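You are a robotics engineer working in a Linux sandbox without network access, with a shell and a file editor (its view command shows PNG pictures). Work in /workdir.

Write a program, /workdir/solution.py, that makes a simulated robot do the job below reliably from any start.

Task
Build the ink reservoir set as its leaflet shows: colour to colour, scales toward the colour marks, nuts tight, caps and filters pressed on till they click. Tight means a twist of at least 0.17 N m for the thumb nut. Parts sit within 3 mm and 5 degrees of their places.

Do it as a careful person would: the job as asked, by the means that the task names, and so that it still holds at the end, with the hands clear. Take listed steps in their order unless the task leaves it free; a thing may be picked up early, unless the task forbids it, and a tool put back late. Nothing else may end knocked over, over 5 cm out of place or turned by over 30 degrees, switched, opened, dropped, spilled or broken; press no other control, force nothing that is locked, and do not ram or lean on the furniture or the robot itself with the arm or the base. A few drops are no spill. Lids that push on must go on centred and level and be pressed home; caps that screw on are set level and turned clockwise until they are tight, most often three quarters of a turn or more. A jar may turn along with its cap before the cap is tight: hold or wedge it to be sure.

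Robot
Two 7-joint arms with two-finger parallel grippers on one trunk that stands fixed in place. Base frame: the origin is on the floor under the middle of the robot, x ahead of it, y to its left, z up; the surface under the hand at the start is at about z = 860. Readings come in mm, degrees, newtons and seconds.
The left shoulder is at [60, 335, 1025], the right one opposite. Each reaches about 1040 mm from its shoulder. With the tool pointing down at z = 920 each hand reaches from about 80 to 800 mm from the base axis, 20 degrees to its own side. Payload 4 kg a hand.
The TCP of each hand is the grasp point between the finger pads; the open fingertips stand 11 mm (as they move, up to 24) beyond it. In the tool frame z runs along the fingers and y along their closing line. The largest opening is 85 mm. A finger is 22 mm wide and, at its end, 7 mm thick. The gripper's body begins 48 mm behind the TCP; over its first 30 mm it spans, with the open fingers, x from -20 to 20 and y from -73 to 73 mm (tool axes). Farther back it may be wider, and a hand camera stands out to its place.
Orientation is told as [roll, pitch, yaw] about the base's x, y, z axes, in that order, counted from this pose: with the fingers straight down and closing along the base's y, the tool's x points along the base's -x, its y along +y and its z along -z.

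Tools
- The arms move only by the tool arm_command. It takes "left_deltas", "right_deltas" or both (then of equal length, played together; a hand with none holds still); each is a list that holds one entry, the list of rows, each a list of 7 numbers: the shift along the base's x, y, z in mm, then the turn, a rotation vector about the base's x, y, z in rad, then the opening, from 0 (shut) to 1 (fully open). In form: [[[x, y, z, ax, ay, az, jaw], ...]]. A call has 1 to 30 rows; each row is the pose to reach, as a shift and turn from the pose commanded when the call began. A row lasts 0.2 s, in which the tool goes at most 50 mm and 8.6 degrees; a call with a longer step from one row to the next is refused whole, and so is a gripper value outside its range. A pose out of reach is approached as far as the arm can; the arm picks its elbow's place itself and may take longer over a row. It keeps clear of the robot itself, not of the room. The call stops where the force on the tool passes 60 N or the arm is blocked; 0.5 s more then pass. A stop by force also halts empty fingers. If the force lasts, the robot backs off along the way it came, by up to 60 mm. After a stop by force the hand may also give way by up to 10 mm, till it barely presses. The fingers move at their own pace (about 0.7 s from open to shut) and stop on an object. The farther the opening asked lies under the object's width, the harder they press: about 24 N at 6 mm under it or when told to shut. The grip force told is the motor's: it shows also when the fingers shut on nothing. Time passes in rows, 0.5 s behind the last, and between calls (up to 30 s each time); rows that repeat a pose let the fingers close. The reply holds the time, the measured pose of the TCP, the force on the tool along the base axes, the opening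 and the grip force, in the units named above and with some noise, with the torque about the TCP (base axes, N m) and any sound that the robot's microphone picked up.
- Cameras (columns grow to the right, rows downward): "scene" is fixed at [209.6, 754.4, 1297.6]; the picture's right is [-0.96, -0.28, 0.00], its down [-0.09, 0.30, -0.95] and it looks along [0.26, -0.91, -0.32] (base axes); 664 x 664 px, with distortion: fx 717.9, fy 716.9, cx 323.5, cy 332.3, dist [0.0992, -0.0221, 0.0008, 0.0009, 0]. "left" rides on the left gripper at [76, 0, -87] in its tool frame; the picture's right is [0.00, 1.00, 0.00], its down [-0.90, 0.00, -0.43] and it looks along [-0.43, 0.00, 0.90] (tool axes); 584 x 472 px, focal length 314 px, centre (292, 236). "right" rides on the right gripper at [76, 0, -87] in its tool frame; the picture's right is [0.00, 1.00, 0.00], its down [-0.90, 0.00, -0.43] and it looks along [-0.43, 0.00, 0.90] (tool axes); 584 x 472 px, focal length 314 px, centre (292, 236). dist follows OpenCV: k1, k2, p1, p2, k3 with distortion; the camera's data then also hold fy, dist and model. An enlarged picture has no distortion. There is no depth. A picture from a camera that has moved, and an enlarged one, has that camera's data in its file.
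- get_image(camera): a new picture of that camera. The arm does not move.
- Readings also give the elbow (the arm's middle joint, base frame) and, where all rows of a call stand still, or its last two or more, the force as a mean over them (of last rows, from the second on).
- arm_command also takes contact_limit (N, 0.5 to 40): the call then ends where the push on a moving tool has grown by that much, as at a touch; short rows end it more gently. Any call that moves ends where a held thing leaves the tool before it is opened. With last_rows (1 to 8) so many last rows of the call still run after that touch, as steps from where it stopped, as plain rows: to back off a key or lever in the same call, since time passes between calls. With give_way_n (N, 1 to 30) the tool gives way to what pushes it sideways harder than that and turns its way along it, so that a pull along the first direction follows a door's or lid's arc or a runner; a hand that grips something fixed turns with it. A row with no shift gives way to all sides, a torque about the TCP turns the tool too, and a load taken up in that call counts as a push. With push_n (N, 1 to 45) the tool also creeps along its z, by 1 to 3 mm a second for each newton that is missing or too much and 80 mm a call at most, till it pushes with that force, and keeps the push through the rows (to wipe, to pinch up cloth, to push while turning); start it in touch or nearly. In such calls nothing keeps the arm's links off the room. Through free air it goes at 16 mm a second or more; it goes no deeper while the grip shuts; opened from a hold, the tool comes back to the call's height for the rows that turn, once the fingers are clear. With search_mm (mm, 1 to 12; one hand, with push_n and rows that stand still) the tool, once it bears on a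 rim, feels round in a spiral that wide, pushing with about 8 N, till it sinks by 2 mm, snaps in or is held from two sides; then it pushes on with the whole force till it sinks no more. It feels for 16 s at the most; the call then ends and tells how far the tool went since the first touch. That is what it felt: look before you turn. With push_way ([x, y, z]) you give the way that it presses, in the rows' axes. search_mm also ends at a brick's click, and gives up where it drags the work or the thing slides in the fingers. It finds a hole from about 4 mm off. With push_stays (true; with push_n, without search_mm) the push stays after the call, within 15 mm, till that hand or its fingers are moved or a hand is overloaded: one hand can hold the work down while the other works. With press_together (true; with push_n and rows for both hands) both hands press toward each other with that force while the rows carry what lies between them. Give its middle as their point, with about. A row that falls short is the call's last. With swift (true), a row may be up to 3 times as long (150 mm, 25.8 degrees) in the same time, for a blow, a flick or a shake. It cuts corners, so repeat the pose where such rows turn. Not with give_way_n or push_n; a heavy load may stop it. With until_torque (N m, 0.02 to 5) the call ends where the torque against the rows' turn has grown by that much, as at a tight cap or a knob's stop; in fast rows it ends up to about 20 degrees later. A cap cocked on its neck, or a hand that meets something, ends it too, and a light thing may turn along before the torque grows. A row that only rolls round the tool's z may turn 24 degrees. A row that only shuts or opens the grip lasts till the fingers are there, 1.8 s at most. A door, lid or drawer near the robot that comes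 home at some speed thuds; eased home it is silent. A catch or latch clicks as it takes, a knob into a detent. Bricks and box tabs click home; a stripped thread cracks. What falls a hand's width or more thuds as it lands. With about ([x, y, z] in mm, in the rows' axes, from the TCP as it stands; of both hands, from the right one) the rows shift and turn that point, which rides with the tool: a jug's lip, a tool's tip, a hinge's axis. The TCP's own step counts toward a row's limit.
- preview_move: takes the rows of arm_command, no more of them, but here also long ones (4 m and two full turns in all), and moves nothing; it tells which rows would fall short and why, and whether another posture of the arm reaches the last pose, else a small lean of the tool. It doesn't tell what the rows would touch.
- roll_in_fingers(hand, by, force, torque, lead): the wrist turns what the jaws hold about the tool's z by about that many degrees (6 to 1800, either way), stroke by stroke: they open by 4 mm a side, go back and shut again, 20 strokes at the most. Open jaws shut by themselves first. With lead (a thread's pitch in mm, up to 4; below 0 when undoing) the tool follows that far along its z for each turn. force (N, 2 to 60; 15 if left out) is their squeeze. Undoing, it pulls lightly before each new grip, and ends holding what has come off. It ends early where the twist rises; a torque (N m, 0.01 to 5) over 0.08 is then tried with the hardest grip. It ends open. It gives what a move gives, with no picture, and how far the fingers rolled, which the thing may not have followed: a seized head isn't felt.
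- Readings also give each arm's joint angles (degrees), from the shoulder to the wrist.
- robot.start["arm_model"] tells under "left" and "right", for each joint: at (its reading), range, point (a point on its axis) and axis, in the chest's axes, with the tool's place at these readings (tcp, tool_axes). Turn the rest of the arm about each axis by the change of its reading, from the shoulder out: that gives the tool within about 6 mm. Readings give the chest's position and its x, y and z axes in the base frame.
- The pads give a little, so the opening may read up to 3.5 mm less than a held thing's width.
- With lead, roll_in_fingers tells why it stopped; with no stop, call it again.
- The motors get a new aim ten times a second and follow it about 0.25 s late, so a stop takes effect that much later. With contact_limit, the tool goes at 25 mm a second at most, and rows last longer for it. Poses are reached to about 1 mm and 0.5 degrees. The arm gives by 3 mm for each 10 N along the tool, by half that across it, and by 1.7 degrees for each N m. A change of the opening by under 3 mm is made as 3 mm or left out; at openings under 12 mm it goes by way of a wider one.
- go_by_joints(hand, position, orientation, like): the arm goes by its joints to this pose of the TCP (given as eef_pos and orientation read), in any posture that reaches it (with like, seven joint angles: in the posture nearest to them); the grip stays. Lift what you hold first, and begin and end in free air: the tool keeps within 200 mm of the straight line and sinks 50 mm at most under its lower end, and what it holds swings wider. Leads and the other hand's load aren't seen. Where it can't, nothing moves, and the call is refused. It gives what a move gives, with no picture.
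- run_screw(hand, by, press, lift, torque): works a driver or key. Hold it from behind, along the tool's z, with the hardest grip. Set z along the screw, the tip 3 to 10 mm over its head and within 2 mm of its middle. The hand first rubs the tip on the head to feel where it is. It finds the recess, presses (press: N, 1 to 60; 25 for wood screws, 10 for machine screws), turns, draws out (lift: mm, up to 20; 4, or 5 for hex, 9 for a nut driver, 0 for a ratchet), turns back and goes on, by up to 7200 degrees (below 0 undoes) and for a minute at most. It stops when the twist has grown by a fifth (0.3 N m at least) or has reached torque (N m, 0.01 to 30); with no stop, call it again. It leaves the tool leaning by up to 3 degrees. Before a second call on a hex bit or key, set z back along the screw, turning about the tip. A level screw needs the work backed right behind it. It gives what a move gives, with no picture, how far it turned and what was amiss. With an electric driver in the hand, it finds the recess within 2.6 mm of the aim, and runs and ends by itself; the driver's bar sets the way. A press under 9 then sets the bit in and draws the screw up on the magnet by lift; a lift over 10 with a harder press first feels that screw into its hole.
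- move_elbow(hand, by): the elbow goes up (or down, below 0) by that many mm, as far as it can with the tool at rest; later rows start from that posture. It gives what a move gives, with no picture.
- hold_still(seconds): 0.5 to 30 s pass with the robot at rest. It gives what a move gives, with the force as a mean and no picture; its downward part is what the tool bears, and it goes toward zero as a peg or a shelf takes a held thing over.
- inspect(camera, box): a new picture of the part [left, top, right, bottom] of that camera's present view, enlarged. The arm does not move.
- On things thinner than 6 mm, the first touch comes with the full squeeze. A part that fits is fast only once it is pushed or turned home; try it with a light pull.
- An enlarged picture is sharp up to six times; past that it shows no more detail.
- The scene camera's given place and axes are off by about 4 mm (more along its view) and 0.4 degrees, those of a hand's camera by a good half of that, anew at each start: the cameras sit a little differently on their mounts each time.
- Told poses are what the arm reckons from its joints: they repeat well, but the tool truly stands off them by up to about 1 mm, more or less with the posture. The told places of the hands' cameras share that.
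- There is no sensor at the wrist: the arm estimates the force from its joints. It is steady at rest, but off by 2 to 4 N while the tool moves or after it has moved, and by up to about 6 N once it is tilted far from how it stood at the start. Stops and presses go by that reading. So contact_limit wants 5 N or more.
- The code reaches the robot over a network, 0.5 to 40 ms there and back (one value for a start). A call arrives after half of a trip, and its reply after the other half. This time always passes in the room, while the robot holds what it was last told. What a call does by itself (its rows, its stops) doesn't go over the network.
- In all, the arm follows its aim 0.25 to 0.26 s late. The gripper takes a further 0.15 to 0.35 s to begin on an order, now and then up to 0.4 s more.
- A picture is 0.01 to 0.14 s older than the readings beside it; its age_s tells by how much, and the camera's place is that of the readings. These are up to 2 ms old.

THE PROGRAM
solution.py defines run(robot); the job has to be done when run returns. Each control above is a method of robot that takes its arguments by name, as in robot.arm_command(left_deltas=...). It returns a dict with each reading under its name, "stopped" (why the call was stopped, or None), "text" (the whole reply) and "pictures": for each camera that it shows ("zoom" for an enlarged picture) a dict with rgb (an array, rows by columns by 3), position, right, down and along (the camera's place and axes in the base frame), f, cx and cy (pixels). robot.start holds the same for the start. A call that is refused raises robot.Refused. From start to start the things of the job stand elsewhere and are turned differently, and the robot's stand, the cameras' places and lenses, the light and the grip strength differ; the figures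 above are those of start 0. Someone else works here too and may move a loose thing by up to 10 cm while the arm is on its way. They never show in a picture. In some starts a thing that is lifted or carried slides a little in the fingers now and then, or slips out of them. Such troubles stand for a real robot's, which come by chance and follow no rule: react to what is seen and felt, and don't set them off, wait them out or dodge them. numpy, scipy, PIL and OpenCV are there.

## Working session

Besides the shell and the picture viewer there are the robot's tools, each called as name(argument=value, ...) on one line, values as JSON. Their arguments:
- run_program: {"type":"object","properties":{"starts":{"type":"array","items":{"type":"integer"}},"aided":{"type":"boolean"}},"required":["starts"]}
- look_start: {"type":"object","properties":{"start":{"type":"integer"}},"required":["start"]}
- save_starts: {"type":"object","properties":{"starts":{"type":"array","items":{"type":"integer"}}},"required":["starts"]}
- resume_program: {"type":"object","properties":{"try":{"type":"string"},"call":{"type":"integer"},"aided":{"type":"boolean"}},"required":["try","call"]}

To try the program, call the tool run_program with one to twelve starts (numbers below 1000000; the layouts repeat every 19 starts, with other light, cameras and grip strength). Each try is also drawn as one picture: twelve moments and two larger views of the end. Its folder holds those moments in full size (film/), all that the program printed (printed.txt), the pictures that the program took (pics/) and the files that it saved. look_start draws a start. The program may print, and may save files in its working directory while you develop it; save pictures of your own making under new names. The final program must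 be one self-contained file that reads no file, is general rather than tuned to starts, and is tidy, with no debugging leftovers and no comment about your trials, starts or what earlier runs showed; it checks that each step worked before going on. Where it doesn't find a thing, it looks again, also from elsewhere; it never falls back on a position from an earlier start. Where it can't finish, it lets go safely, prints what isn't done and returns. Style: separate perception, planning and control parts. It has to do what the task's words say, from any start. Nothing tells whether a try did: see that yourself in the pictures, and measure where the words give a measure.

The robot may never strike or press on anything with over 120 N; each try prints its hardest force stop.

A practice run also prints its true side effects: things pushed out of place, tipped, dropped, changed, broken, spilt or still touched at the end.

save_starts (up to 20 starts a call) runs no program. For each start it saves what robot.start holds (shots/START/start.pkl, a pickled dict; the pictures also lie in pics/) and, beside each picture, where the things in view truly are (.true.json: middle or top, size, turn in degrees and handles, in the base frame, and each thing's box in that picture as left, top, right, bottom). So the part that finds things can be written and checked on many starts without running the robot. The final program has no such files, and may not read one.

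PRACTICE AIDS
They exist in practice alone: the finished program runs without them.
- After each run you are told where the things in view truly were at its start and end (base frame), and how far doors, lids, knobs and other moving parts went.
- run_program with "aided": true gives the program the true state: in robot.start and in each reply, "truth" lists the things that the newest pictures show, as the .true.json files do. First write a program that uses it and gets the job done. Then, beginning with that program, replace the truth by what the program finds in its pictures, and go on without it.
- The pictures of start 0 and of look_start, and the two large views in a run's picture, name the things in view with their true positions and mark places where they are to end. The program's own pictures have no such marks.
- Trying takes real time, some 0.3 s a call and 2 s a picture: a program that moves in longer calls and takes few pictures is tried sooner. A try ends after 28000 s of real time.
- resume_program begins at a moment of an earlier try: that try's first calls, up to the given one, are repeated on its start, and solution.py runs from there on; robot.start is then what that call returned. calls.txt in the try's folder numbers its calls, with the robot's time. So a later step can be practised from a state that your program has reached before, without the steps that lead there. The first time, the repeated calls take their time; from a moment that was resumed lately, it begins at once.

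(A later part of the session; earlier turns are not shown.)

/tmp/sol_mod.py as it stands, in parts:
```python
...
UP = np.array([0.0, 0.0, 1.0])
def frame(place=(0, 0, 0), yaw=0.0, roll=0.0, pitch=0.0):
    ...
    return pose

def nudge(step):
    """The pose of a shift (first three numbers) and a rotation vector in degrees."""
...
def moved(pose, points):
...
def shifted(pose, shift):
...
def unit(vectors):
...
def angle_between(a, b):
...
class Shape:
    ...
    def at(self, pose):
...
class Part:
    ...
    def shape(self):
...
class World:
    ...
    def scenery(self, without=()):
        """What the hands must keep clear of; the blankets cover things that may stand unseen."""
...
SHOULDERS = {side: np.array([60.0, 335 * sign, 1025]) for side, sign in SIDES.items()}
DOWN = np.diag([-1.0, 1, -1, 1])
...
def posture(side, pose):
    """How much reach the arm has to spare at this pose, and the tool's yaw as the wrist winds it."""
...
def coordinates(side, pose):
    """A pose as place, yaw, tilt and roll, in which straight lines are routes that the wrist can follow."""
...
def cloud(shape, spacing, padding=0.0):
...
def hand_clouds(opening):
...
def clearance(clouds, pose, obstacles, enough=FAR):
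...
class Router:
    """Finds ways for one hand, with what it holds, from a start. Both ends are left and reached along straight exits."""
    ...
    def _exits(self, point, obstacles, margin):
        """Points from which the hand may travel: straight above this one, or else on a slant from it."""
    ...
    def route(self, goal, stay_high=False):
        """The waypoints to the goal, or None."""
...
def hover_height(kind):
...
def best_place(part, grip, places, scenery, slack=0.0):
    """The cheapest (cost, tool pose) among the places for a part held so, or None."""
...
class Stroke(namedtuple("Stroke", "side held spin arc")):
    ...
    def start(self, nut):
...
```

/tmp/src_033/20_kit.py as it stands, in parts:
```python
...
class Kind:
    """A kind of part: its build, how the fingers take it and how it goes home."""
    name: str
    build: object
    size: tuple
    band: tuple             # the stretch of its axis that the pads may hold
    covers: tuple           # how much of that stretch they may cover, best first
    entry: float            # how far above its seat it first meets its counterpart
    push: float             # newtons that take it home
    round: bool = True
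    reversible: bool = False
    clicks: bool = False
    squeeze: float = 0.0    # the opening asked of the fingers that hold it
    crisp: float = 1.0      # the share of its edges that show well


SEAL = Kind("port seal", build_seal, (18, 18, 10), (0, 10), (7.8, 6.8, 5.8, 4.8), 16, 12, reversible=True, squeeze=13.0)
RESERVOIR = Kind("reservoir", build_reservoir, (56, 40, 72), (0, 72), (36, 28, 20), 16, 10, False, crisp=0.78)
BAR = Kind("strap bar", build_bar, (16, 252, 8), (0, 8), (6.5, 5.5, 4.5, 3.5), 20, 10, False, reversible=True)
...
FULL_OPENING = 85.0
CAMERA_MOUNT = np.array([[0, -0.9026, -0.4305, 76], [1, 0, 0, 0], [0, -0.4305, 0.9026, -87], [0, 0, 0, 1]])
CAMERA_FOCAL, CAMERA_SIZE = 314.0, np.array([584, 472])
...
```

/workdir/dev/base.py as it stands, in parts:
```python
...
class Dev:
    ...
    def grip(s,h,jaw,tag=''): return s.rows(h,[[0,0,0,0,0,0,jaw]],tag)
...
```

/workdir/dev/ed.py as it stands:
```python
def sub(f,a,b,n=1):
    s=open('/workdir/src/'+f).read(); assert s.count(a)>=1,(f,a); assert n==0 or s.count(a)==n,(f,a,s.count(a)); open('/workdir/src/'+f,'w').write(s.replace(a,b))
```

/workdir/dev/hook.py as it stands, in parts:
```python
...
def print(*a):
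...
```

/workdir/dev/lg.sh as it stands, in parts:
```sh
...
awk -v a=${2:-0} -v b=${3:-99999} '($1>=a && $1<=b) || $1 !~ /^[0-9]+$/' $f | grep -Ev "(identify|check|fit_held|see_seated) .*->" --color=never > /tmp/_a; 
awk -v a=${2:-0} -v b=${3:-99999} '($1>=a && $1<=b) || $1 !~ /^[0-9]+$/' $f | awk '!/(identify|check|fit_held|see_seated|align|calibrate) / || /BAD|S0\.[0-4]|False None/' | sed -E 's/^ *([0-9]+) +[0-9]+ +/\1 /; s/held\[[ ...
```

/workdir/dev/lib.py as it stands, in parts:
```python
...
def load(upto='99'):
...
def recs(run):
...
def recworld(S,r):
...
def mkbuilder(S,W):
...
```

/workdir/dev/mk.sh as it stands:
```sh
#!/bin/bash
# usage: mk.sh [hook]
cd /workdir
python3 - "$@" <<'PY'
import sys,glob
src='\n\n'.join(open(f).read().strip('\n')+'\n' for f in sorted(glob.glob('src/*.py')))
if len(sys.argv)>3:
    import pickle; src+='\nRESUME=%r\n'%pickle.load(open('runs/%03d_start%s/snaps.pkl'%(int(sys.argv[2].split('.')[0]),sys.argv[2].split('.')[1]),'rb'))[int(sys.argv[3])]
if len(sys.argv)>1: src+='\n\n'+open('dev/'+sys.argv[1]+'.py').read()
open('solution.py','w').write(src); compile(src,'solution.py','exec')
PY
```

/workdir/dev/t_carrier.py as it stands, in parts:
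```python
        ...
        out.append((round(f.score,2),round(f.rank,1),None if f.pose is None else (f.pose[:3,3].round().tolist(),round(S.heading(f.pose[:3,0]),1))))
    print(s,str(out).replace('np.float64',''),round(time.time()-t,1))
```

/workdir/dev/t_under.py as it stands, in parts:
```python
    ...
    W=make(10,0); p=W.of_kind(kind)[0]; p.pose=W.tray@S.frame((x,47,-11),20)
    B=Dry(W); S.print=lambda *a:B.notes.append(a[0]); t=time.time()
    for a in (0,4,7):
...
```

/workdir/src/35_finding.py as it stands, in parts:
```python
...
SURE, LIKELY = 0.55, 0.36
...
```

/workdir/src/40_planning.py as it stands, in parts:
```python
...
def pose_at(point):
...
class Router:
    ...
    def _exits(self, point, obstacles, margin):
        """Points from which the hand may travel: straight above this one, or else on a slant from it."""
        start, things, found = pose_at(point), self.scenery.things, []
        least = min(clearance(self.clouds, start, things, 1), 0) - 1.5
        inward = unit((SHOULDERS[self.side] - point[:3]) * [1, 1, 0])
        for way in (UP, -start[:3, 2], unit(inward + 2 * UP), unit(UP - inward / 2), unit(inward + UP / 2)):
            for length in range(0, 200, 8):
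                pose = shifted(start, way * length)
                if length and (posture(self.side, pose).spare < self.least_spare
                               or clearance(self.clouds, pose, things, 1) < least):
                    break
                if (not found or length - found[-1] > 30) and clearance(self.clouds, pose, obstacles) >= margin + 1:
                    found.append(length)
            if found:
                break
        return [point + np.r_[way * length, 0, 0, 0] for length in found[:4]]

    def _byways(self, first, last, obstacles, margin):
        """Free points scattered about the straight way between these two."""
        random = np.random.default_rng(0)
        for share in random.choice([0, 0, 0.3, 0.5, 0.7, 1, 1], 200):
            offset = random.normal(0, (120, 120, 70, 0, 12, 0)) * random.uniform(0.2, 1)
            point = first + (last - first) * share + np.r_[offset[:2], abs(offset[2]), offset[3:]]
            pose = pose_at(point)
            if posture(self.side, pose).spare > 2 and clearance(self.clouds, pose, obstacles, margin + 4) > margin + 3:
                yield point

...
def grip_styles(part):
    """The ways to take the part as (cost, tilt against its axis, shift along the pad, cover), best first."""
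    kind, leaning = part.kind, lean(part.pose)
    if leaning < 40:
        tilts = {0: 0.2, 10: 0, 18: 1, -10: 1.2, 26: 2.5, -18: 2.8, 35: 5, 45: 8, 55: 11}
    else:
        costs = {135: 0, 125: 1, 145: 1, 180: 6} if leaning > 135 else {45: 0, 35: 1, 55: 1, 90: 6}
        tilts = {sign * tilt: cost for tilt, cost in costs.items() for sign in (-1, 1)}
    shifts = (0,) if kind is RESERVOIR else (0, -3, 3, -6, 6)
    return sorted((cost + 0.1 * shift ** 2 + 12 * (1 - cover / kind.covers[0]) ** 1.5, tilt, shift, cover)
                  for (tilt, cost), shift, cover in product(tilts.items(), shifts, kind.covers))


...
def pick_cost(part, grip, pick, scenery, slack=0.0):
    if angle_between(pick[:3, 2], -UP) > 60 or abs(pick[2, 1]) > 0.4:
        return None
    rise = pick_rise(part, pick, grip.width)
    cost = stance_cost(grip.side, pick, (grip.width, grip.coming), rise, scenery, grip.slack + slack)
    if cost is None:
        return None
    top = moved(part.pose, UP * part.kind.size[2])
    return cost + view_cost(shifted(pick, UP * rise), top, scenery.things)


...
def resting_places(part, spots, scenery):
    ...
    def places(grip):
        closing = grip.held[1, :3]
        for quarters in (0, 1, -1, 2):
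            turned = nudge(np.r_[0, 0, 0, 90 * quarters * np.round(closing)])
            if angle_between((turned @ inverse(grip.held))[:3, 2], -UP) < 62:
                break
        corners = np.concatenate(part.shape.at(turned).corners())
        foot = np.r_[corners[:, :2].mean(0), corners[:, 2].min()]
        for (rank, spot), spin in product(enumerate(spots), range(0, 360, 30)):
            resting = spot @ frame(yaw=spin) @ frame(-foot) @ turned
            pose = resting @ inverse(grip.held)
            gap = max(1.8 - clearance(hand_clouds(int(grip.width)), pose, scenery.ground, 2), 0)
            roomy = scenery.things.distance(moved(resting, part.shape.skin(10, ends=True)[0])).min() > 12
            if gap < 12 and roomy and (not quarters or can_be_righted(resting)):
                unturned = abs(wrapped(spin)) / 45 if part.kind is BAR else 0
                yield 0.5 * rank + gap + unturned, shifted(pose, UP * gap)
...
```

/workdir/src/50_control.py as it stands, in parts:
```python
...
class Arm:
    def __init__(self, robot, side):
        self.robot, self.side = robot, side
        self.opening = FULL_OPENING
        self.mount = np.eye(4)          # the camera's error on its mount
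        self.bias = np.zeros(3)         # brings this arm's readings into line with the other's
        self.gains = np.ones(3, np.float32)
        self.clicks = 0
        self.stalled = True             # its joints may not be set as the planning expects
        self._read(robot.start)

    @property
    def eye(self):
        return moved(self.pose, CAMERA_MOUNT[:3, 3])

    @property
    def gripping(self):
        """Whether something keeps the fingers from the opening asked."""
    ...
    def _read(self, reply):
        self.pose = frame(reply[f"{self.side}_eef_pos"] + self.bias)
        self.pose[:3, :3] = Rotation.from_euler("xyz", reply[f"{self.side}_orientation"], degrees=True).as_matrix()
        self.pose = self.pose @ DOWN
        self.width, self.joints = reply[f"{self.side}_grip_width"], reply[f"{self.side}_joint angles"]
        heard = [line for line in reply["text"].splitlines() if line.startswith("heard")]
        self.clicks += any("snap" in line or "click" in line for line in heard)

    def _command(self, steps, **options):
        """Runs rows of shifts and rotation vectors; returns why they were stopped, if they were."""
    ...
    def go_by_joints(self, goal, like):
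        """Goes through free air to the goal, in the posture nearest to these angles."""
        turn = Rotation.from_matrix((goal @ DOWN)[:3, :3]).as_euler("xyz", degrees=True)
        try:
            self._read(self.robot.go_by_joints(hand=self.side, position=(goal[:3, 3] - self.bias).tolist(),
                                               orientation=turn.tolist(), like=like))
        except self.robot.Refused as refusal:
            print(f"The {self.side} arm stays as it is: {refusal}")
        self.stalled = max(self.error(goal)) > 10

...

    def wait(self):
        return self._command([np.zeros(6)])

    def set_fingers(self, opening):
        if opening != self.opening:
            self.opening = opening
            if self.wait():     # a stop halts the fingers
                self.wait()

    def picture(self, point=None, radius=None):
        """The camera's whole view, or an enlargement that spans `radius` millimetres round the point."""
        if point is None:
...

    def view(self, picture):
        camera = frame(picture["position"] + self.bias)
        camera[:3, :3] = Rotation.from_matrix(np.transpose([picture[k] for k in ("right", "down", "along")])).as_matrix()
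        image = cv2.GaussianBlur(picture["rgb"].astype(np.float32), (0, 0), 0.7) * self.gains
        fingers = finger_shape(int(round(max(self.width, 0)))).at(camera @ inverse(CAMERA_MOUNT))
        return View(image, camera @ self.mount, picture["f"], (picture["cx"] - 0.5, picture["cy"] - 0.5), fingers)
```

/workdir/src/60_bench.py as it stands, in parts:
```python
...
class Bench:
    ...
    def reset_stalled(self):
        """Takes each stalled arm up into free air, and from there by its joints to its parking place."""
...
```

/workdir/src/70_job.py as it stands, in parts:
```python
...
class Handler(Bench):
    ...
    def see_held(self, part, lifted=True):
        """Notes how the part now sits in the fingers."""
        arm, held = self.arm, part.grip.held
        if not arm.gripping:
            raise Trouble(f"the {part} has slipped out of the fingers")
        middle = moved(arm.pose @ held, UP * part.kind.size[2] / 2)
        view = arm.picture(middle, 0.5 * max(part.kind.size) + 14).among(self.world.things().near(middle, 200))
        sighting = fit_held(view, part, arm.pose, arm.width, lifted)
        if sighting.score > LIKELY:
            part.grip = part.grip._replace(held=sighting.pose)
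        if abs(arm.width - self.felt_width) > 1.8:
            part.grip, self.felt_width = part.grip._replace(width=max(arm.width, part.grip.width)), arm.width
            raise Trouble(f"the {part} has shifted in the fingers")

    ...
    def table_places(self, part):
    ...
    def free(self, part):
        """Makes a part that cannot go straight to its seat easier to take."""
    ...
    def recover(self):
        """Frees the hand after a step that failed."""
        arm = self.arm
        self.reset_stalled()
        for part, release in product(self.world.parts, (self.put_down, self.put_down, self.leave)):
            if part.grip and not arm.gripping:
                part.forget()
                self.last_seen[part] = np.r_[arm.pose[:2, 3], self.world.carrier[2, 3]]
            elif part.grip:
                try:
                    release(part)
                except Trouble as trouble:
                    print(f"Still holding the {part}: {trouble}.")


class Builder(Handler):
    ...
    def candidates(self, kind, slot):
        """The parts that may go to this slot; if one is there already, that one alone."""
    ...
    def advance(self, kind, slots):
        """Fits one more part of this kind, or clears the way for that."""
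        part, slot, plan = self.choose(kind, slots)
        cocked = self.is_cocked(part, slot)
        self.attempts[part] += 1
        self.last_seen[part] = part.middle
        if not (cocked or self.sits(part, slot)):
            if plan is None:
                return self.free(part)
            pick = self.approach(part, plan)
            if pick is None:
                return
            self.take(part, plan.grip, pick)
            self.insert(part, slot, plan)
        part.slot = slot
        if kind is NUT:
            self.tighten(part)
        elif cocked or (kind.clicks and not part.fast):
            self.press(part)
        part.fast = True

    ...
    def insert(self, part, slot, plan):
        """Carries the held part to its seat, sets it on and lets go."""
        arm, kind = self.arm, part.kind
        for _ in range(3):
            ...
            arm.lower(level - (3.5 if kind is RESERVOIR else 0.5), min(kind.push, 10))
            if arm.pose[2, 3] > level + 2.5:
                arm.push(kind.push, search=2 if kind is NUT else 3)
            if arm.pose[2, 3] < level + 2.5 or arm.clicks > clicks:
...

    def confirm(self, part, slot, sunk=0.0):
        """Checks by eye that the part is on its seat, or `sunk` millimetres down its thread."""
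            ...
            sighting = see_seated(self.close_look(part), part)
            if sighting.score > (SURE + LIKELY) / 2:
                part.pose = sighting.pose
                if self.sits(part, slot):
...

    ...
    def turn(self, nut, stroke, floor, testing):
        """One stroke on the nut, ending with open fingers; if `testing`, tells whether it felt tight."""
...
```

```bash
cd /workdir; n=$(grep -m1 "not on its seat" runs/034_start29/log.txt | awk '{print $1}'); awk -v a=$((n-30)) -v b=$((n+290)) '$1>=a && $1<=b' runs/034_start29/log.txt | grep -E "port seal|PRINT|STOP|push|> " | grep -v "fit_held.*S0.[789]" | sed -E 's/^ *([0-9]+) +[0-9]+ +/\1 /; s/\.0([],^ ])/\1/g; s/, /,/g' | cut -c1-150 | head -75
```

```text
164 fit_held port seal -> S0.55 [-0.5,0.7,27.5]^0 err[-1.5,-0.2,-0.4] tilt0 w15.2 #75 
166 fit_held port seal -> S0.65 [-0.5,0.7,27.7]^0 err[-1.8,-0.2,-0.9] tilt0 w15.2 #76 
168 fit_held port seal -> S0.61 [-0.5,0.6,29.3]^0 err[-0.3,1.9,-3.1] tilt0 w15.2 #77 
170 fit_held port seal -> S0.56 [-0.5,0.4,29]^0.1 err[-0.8,1.1,-2.5] tilt1 w15.2 #78 
171 align port seal black -> [0.5,0.2,-0]^0  
175 lower 899.5 10 -> 2.3 at[604.4,23.4,901.8]^0.5 w16.8 F4 T0 
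179 see_seated port seal -> S0.44 [604.8,23.5,871]^0 err[-0.2,2.5,-5.1] tilt43 BAD #80 
185 see_seated port seal -> S0.24 [603.8,22.7,870.9]^0 err[-1.2,1.7,-5.1] tilt43 BAD #81 
189 see_seated port seal -> S0.20 [603.8,22.6,870.9]^0 err[-1.2,1.6,-5.2] tilt43 BAD #82 
193 check port seal -> True [603.1,23.9,876.4]^42.8 n1 err[-1.2,-0.4,-1] tilt43 #83 
193 PRINT Trying again: the port seal is not on its seat.
193 > advance port seal
193 > free port seal
193 > set_aside port seal
193 plan port seal -> None  
193 > set_aside yellow vent filter
193 plan yellow vent filter -> T0.8 left held[-1.4,0,32.2]^10 pick[543,64,898,30,10,0] place[307,38,892,0,10,0]  
200 check yellow vent filter -> True [539.8,60.6,866]^0 n3  #84 
205 lower 897.9 10 -> -0.1 at[544.1,62.7,897.8]^10.4 w27.2 F1.1 T-0.11 
208 > put_down yellow vent filter T0.8 left held[-1.4,0,32.2]^10 pick[543,64,898,30,10,0] place[307,38,892,0,10,0]
214 fit_held yellow vent filter -> S0.69 [-1.8,-1.4,32.7]^10  w17.6 #89 
216 lower 892.1 6 -> -0.8 at[307.3,39.9,891.3]^9.9 w17.6 F0.9 T0.04 
220 check yellow vent filter -> True [303.2,39,860]^0 n1  #90 
220 > advance port seal
220 > free port seal
220 > set_aside port seal
220 plan port seal -> T11.1 left held[-1.3,0,26.1]^35 pick[604,19,902,103,-8,0] place[360,-39,888,60,35,0]  (29.0s)
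225 check port seal -> True [603.8,23.9,877.2]^43.3 n2 err[-0.4,-0.4,-0.2] tilt43 #91 
227 check pink vent filter -> True [688,-0,860]^0 n3  #93 
231 lower 902.9 10 -> -0.1 at[605.1,19.7,902.8]^8.1 w26 F-0.3 T-0.19 
234 > put_down port seal T11.1 left held[-1.3,0,26.1]^35 pick[604,19,902,103,-8,0] place[360,-39,888,60,35,0]
240 fit_held port seal -> S0.68 [-2.3,-0.3,23.6]^48 err[0.6,0.8,2.4] tilt0 w18 #97 
242 fit_held port seal -> S0.67 [-2.3,-0.6,23.7]^48 err[0.4,0.6,2.3] tilt0 w18 #98 
248 fit_held port seal -> S0.68 [-0.9,-0.4,23.8]^37.5 err[1.3,-0.1,3.4] tilt13 BAD w18 #101 
250 fit_held port seal -> S0.69 [-1.5,-0.4,22.5]^49.2 err[1,0.9,4] tilt3 BAD w18 #102 
252 fit_held port seal -> S0.66 [-3.3,-0.2,24.1]^49.2 err[-0.5,0.8,1] tilt14 w18 #103 
254 fit_held port seal -> S0.66 [-3.6,0.4,24.3]^49.2 err[-0.6,1.4,1] tilt14 w18 #104 
256 fit_held port seal -> S0.66 [-3.5,0.2,24.3]^49.2 err[0.2,1.5,1.1] tilt14 w18 #105 
258 fit_held port seal -> S0.69 [-2.9,0.1,23.8]^49.2 err[-0.3,1,1.8] tilt14 w18 #106 
264 lower 885.2 6 -> 0.6 at[354.8,-36,885.8]^49.2 w18 F1.9 T0.02 
268 check port seal -> True [353.2,-54.9,860]^0 n1 err[-0.8,0.1,-0.1] tilt0 #108 
268 > advance port seal
268 plan port seal -> T10.8 left held[-6.7,0,28.4]^10 pick[655,116,895,0,10,0] place[604,23,900,90,10,0]  (18.0s)
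268 plan port seal -> T4 left held[-0,0,27.5]^0 pick[401,-146,888,180,0,0] place[604,25,898,90,0,0]  (4.1s)
274 check port seal -> True [400.5,-145.5,860]^0 n3 err[-0.5,-0.5,-0] tilt0 #109 
279 lower 887.5 10 -> -0.2 at[400.4,-145.4,887.3]^0.3 w28 F0.7 T-0.15 
282 fit_held port seal -> S0.63 [-1,0.5,27.5]^0 err[-1.5,-0.1,0.1] tilt2 w15.2 #111 
284 fit_held port seal -> S0.64 [-1,0.5,28.7]^0 err[-1,-0.8,-0.8] tilt2 w15.2 #112 
286 fit_held port seal -> S0.60 [-1,0.4,29.7]^0 err[-0.7,1.1,-2.7] tilt1 w15.2 #113 
288 fit_held port seal -> S0.53 [-1,0.7,30.3]^0 err[-0.8,1.5,-2.7] tilt2 w15.2 #114 
290 fit_held port seal -> S0.57 [-1,0.7,30.3]^0 err[-0.1,0.9,-2.5] tilt2 w15.2 #115 
292 fit_held port seal -> S0.55 [-1,0.6,30.4]^0 err[-0.1,1.4,-3.1] tilt2 w15.2 #116 
294 fit_held port seal -> S0.55 [-1,0.5,30.7]^0 err[-0.1,1.4,-3.8] tilt1 BAD w15.2 #117 
295 align port seal black -> [-0.4,0.3,-0]^0  
298 lower 901.1 10 -> 2.5 at[603.7,22.8,903.6]^0.2 w14.4 F4.5 T-0.15 
303 see_seated port seal -> S0.41 [603.5,24.1,870.8]^0 err[-0.5,2.1,-5.3] tilt41 BAD #119 
309 see_seated port seal -> S0.30 [603.1,23,870.9]^0 err[-0.9,1,-5.2] tilt41 BAD #120 
313 see_seated port seal -> S0.27 [604.3,22.7,870.8]^0 err[0.3,0.7,-5.2] tilt41 BAD #121 
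317 check port seal -> True [595.6,15.4,868.1]^74.6 n1 err[-6,-2.5,-11.6] tilt41 BAD #122 
317 PRINT Trying again: the port seal is not on its seat.
317 > advance port seal
317 > free port seal
317 > set_aside port seal
317 plan port seal -> None  
321 check port seal -> True [603.3,24,876.9]^40 n2 err[-0.7,-1.2,-0.3] tilt41 #123 
322 PRINT Trying again: there is no way to take the port seal.
322 > advance port seal
322 > free port seal
322 > set_aside port seal
322 plan port seal -> T10 left held[-4.8,0,26.9]^35 pick[603,17,903,89,-5,0] place[308,138,888,60,35,0]  (23.7s)
328 check port seal -> True [603.6,24.5,877.2]^40.3 n3 err[-0.4,-0.7,-0.1] tilt41 #125 
333 lower 903.5 10 -> 0.1 at[603.9,17.1,903.6]^5.4 w26.8 F1.8 T-0.09 
336 > put_down port seal T10 left held[-4.8,0,26.9]^35 pick[603,17,903,89,-5,0] place[308,138,888,60,35,0]
345 lower 886.6 6 -> -0.7 at[308.5,138.6,885.9]^35 w17.2 F0.7 T-0.13 
349 check port seal -> True [302.9,128.4,861.9]^0 n1 err[-0.1,-0.6,1.9] tilt0 #131 
```

```bash
cd /workdir; cat > /tmp/e.py <<'E'
import sys; sys.path.insert(0,'dev')
from ed import sub
sub('20_kit.py','[[0, -0.9026, -0.4305, 76],','[[0, -0.9026, -0.4305, 75.7],')
sub('50_control.py','''        self.bias = np.zeros(3)         # brings this arm's readings into line with the other's
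''','''        self.bias = np.zeros(3)         # brings this arm's camera into line with the other's
        self.offsets = []               # how far the camera's told place has lain from where the readings put it
''')
sub('50_control.py','''        self._read(robot.start)

''','''        self._read(robot.start)

    @property
    def correction(self):
        """What is added to a reading of the tool's place."""
        return self.bias + (np.median(self.offsets, 0) if self.offsets else 0)

''')
sub('50_control.py','''        self.pose = frame(reply[f"{self.side}_eef_pos"] + self.bias)
        self.pose[:3, :3] = Rotation.from_euler("xyz", reply[f"{self.side}_orientation"], degrees=True).as_matrix()
        self.pose = self.pose @ DOWN
''','''        turn = Rotation.from_euler("xyz", reply[f"{self.side}_orientation"], degrees=True)
        self.reading = frame(reply[f"{self.side}_eef_pos"]) @ nudge(np.r_[0, 0, 0, turn.as_rotvec(degrees=True)]) @ DOWN
        self.pose = shifted(self.reading, self.correction)
''')
sub('50_control.py','(goal[:3, 3] - self.bias).tolist()','(goal[:3, 3] - self.correction).tolist()')
sub('50_control.py','''    def wait(self):
        return self._command([np.zeros(6)])

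    def set_fingers(self, opening):
        if opening != self.opening:
            self.opening = opening
            if self.wait():     # a stop halts the fingers
                self.wait()
''','''    def wait(self):
        """Lets the tool and the fingers come to rest; a stop halts the fingers, so they are told again."""
        for _ in range(3):
            if not self._command([np.zeros(6)]):
                break

    def set_fingers(self, opening):
        if opening != self.opening:
            self.opening = opening
            self.wait()
''')
sub('50_control.py','''    def view(self, picture):
''','''    def view(self, picture):
        self.offsets.append(picture["position"] - moved(self.reading, CAMERA_MOUNT[:3, 3]))
''')
sub('20_kit.py','''    crisp: float = 1.0 ''','''    give: float = 1.8       # by how much the opening may change while it is held
    crisp: float = 1.0 ''')
sub('20_kit.py','''16, 12, reversible=True, squeeze=13.0)''','''16, 12, reversible=True,
            squeeze=13.0, give=4.5)''')
sub('70_job.py','abs(arm.width - self.felt_width) > 1.8:','abs(arm.width - self.felt_width) > part.kind.give:')
sub('70_job.py','''        self.reset_stalled()
        for part, release in product(self.world.parts, (self.put_down, self.put_down, self.leave)):
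            if part.grip and not arm.gripping:
''','''        self.reset_stalled()
        for part, release in product(self.world.parts, (self.put_down, self.put_down, self.leave)):
            for _ in range(2 if part.grip else 0):
                arm.wait()
            if part.grip and not arm.gripping:
''')
sub('70_job.py','''            if sighting.score > (SURE + LIKELY) / 2:
''','''            if sighting.score > SURE:
''')
sub('70_job.py','''            if arm.pose[2, 3] > level + 2.5:
''','''            if arm.pose[2, 3] > level + (1.5 if kind is SEAL else 2.5):
''')
sub('70_job.py','''            if plan is None:
                return self.free(part)
''','''            if plan is None:
                return self.free(part)
            if kind is RESERVOIR and self.attempts[part] % 3 == 0:
                self.confirm(*self.candidates(SEAL, slot), slot)
''')
E
python3 /tmp/e.py; grep -n "\.wait()" src/*.py | grep -v "^[^:]*:[0-9]*: *\(self\.\)\?\(arm\.\)\?wait()$"; sed -n '/def confirm/,/def press/p' src/70_job.py; sed -n '/^def see_seated/,/^def is_exposed/p' src/35_finding.py
```

```text
    def confirm(self, part, slot, sunk=0.0):
        """Checks by eye that the part is on its seat, or `sunk` millimetres down its thread."""
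        seat, eyes = self.world.seat(part.kind, slot) @ frame(-UP * sunk), []
        expected = displacement(part.kind, part.pose, seat) @ part.pose if part.pose is not None else seat
        for _ in range(3):
            part.pose = expected
            sighting = see_seated(self.close_look(part), part)
            if sighting.score > SURE:
                part.pose = sighting.pose
                if self.sits(part, slot):
                    return
            eyes.append(self.arm.eye)
            self.stand_to_see(moved(seat, UP * part.kind.size[2]), avoid=eyes, distance=200)
        self.last_seen[part], part.slot, part.fast = part.middle, None, False
        self.check(part)
        raise Trouble(f"the {part} is not on its seat")

    def press(self, part):
def see_seated(look, part):
    """The sighting of a part that should stand upright close to its noted pose."""
    rough = look.scan(part.shape, part.pose, 2)
    return look.fit(part.shape, rough.pose, (1, 1, 0.3, 0.1, 0.1, 0.5 * (not part.kind.round)), part.kind.crisp)


def is_exposed(view, part, world):
```

```bash
cd /workdir; n=$(grep -m1 "no way to carry" runs/034_start29/log.txt | awk '{print $1}'); awk -v a=$((n-45)) -v b=$((n+25)) '$1>=a && $1<=b' runs/034_start29/log.txt | grep -E "port seal|PRINT|STOP|push|lower|> " | sed -E 's/^ *([0-9]+) +[0-9]+ +/\1 /; s/\.0([],^ ])/\1/g; s/, /,/g' | cut -c1-150 | head -45; grep -E "> (set_aside|free)|no way" runs/034_start29/log.txt | sed -E 's/^ *([0-9]+) +[0-9]+ +/\1 /' | cut -c1-60 | tr '\n' ';'
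```

```text
427 lower 887.4 10 -> -0.5 at[302.4,128.1,886.9]^0.2 w27.2 F-0.4 T0.09 
430 fit_held port seal -> S0.51 [-1.3,0.4,27.5]^0 err[-1.8,0.6,-0.6] tilt1 w15.2 #156 
432 fit_held port seal -> S0.50 [-1.3,0.7,28]^0 err[-1.7,-0,-1.8] tilt1 w15.2 #157 
434 fit_held port seal -> S0.60 [-1.3,0.5,28.9]^0 err[-1.3,0.3,-1.8] tilt1 w15.2 #158 
436 fit_held port seal -> S0.70 [-1.3,0.3,27.8]^0.1 err[-0.5,0.2,-1.5] tilt1 w15.2 #159 
437 align port seal pink -> [-0.6,-0.1,-0]^0  
441 lower 898.1 10 -> 0.1 at[602.9,-76,898.2]^0.3 w16.8 F0.5 T0.05 
445 see_seated port seal -> S0.90 [602.8,-75.2,870.9]^0 err[-1.2,-1.2,-0.2] tilt0 #161 
445 > advance port seal [yellow]
445 > seek port seal
452 identify [778.4,-92.2,866.8] -> None port seal [778.2,-91.8,859.9]^0 err[-0.8,-0.8,-0.2] tilt0 #163 
452 plan port seal -> None  
452 > free port seal
452 > set_aside port seal
452 plan port seal -> None  
455 check port seal -> True [779.4,-92,859.9]^0 n2 err[0.4,-1,-0.2] tilt0 #164 
456 PRINT Trying again: there is no way to take the port seal.
456 > advance port seal [yellow]
456 plan port seal -> None  
456 > free port seal
456 > set_aside port seal
456 plan port seal -> None  (5.8s)
459 check port seal -> True [779.4,-90.9,859.9]^0 n3 err[0.4,0.1,-0.2] tilt0 #166 
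460 PRINT Trying again: there is no way to take the port seal.
460 > advance port seal [yellow]
460 plan port seal -> None  (5.6s)
460 > free port seal
460 > set_aside port seal
460 plan port seal -> T23.9 left held[-10.3,0,27.3]^55 pick[763,-91,884,180,55,0] place[362,-37,885,60,55,0]  (6.3s)
466 check port seal -> True [778.9,-92,859.9]^0 n3 err[-0.1,-1,-0.2] tilt0 #168 
469 lower 883.9 10 -> 0.1 at[762.5,-91.7,884]^55.1 w26.4 F2 T-0.26 
472 fit_held port seal -> S0.89 [-10.9,0.9,26.3]^55 err[-1.2,-0.5,-0.1] tilt1 w15.2 #170 
472 > put_down port seal T23.9 left held[-10.3,0,27.3]^55 pick[763,-91,884,180,55,0] place[362,-37,885,60,55,0]
472 PRINT Trying again: there is no way to carry the port seal.
472 > put_down port seal
472 PRINT Still holding the port seal: there is no way to carry the port seal.
472 > put_down port seal
472 PRINT Still holding the port seal: there is no way to carry the port seal.
473 lower 883.9 6 -> 0.1 at[762.5,-91.6,884]^55.1 w15.2 F2.3 T-0.26 
477 check port seal -> True [777.7,-92.6,860]^0.2 n1 err[-1.3,-0.6,-0.1] tilt0 #171 
477 > advance port seal [yellow]
477 plan port seal -> None  (7.2s)
477 > free port seal
477 > set_aside port seal
477 plan port seal -> T21.3 right held[-10.3,0,27.3]^55 pick[761,-93,884,-180,55,0] place[362,-66,885,-60,55,0]  (11.7s)
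193 > free port seal;193 > set_aside port seal;193 > set_aside yellow vent filter;220 > free port seal;220 > set_aside port seal;317 > free port seal;317 > set_aside port seal;322 PRINT Trying again: there is no way to take the port sea;322 > free port seal;322 > set_aside port seal;452 > free port seal;452 > set_aside port seal;456 PRINT Trying again: there is no way to take the port sea;456 > free port seal;456 > set_aside port seal;460 PRINT Trying again: there is no way to take the port sea;460 > free port seal;460 > set_aside port seal;472 PRINT Trying again: there is no way to carry the port se;472 PRINT Still holding the port seal: there is no way to ca;472 PRINT Still holding the port seal: there is no way to ca;477 > free port seal;477 > set_aside port seal;538 > free pink vent filter;538 > set_aside pink vent filter;
```

```bash
cd /workdir; cat > /tmp/t.py <<'E'
import sys; sys.path.insert(0,'/workdir/dev')
from lib import *
S=load(); np.set_printoptions(precision=1,suppress=True)
L=recs('34.29'); r=L[170]; W=recworld(S,r); p=[p for p in W.parts if p.grip][0]
B=mkbuilder(S,W); sc=W.scenery(without=[p]); clouds=S.hand_clouds(18)+(S.cloud(p.shape.at(p.grip.held),6),)
R=S.Router('left',r['tool'],clouds,sc); start=r['tool']
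print(R.start,S.posture('left',start),R.least_spare)
inward=S.unit((S.SHOULDERS['left']-start[:3,3])*[1,1,0])
for way in (S.UP,-start[:3,2],S.unit(inward+2*S.UP),S.unit(inward+S.UP/2)):
    print(way,[(l,round(S.posture('left',S.shifted(start,way*l)).spare),round(S.clearance(clouds,S.shifted(start,way*l),sc.things),1),round(S.clearance(clouds,S.shifted(start,way*l),sc.ground+sc.low_blanket),1)) for l in range(0,200,24)])
ob=sc.things+sc.ground+sc.low_blanket
print(R._exits(R.start,ob,14),R._exits(R.start,ob,5))
c=S.best_place(p,p.grip,B.table_places(p),W.scenery(),slack=1.2); over=S.shifted(c[1],S.UP*S.hover_height(p.kind)); g=S.coordinates('left',over); print(g,R._exits(g,ob,14), S.posture('left',over)); print(R.route(over))
E
python3 /tmp/t.py 2>&1 | sed 's/np.float64//g'
```

```text
[762.5 -91.6 884.  179.9  55.1  -0.2] Posture(spare=(43.09963239840086), yaw=(179.92806249505125)) -4
[0. 0. 1.] [(0, 43, (11.7), (-8.1)), (24, 44, (1.6), (7.0)), (48, 46, (-7.4), (31.0)), (72, 48, (-16.0), (55.0)), (96, 51, (-12.1), 60.0), (120, 54, (-6.9), 60.0), (144, 57, (2.1), 60.0), (168, 61, (11.1), 60.0), (192, 65, (20.1), 60.0)]
[-0.8 -0.   0.6] [(0, 43, (11.7), (-8.1)), (24, 45, (12.2), (-3.3)), (48, 47, (12.9), (10.4)), (72, 49, (-1.5), (24.2)), (96, 51, (-1.5), (37.9)), (120, 53, (-1.5), (51.6)), (144, 56, (17.3), 60.0), (168, 59, (31.4), 60.0), (192, 62, (46.8), 60.0)]
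[-0.4  0.2  0.9] [(0, 43, (11.7), (-8.1)), (24, 44, (10.7), (4.4)), (48, 44, (3.8), (25.9)), (72, 45, (0.2), (47.4)), (96, 46, (9.4), 60.0), (120, 48, (20.0), 60.0), (144, 49, (37.5), 60.0), (168, 51, (59.2), 60.0), (192, 53, 60.0, 60.0)]
[-0.8  0.5  0.4] [(0, 43, (11.7), (-8.1)), (24, 43, (10.9), (-6.3)), (48, 43, (16.7), (4.4)), (72, 43, (26.8), (15.2)), (96, 44, (31.0), (25.9)), (120, 45, (20.2), (36.6)), (144, 46, (11.4), (47.4)), (168, 47, (21.3), (58.1)), (192, 48, (26.2), 60.0)]
[array([707.5, -58.2, 916.2, 179.9,  55.1,  -0.2]), array([683. , -43.3, 930.5, 179.9,  55.1,  -0.2]), array([640.2, -17.3, 955.6, 179.9,  55.1,  -0.2]), array([615.7,  -2.5, 969.9, 179.9,  55.1,  -0.2])] [array([723.1, -91.7, 911.5, 179.9,  55.1,  -0.2])]
[361.6 -37.2 909.7  60.2  55.   -0. ] [array([361.6, -37.2, 917.7,  60.2,  55. ,  -0. ]), array([361.6, -37.2, 949.7,  60.2,  55. ,  -0. ]), array([361.6, -37.2, 981.7,  60.2,  55. ,  -0. ]), array([ 361.6,  -37.2, 1013.7,   60.2,   55. ,   -0. ])] Posture(spare=(51.41445964220512), yaw=(60.234308103363205))
None
```

```bash
cd /workdir; cat > /tmp/e.py <<'E'
import sys; sys.path.insert(0,'dev')
from ed import sub
sub('40_planning.py','least = min(clearance(self.clouds, start, things, 1), 0) - 1.5','least = min(clearance(self.clouds, start, things, 2) - 1.5, 0.3)')
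sub('40_planning.py','''            pose = pose_at(point)
            if posture(self.side, pose).spare > 2 and''','''            point[4:] *= random.choice([1, 1, 0.5, 0])
            pose = pose_at(point)
            if posture(self.side, pose).spare > 2 and''')
sub('40_planning.py','45: 8, 55: 11}','45: 8, 55: 11, 64: 14}')
sub('40_planning.py','angle_between(pick[:3, 2], -UP) > 60 or','angle_between(pick[:3, 2], -UP) > 66 or')
sub('40_planning.py','[:3, 2], -UP) < 62:','[:3, 2], -UP) < 68:')
E
python3 /tmp/e.py; python3 /tmp/t.py 2>&1 | sed 's/np.float64//g' | tail -1; sed -i 's/^for kind,x in .*\[int/for kind,x in [(S.FILTER,175),(S.FILTER,195),(S.CAP,175),(S.CAP,195),(S.SEAL,180),(S.SEAL,195),(S.NUT,180),(S.NUT,195)][int/' dev/t_under.py; sed -i 's/    B=Dry(W); S.print/    [setattr(q,"pose",W.tray@S.frame((-200,300,-11))) for q in W.parts if q is not p and np.linalg.norm(q.middle-p.middle)<120]\n    B=Dry(W); S.print/' dev/t_under.py; (python3 dev/t_under.py 0 > /tmp/o1 2>&1 &) ; sleep 3; python3 dev/t_under.py 1 > /tmp/o2 2>&1;  cat /tmp/o1 /tmp/o2
```

```text
[array([707.5, -58.2, 916.2, 179.9,  55.1,  -0.2]), array([636.3, -63.1, 944.9, 120.1,  24. ,  -0.1]), array([361.6, -37.2, 917.7,  60.2,  55. ,  -0. ]), array([361.6, -37.2, 909.7,  60.2,  55. ,  -0. ])]
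vent filter 175 0 20.7 [ 757.4   -3.   886.  -180.    55.     0. ] [array([ 626.,   -3., 1005.]), array([757.,  -3., 913.])] 8s
filler cap 175 0 20.8 [ 762.5   -3.   885.4 -180.    55.     0. ] [array([ 625.,   -3., 1003.]), array([763.,  -3., 907.])] 8s
port seal 180 none 35s
thumb nut 180 7 24.8 [766.   -3.  884.3 180.   55.    0. ] [array([ 628.,   -3., 1003.]), array([766.,  -3., 907.])] 22s
vent filter 195 none 28s
filler cap 195 none 21s
port seal 195 none 39s
thumb nut 195 none 33s
```

```bash
cd /workdir && dev/mk.sh hook && wc -l solution.py src/*.py && python -m pyflakes solution.py | head -20; ls
```

```text
  2445 solution.py
    15 src/00_head.py
   220 src/10_geometry.py
   186 src/20_kit.py
   107 src/25_world.py
   163 src/30_vision.py
   373 src/35_finding.py
   407 src/40_planning.py
   172 src/50_control.py
   267 src/60_bench.py
   428 src/70_job.py
  4783 total
dev
pics
runs
shots
solution.py
src
start0
python3.13: No module named pyflakes
```

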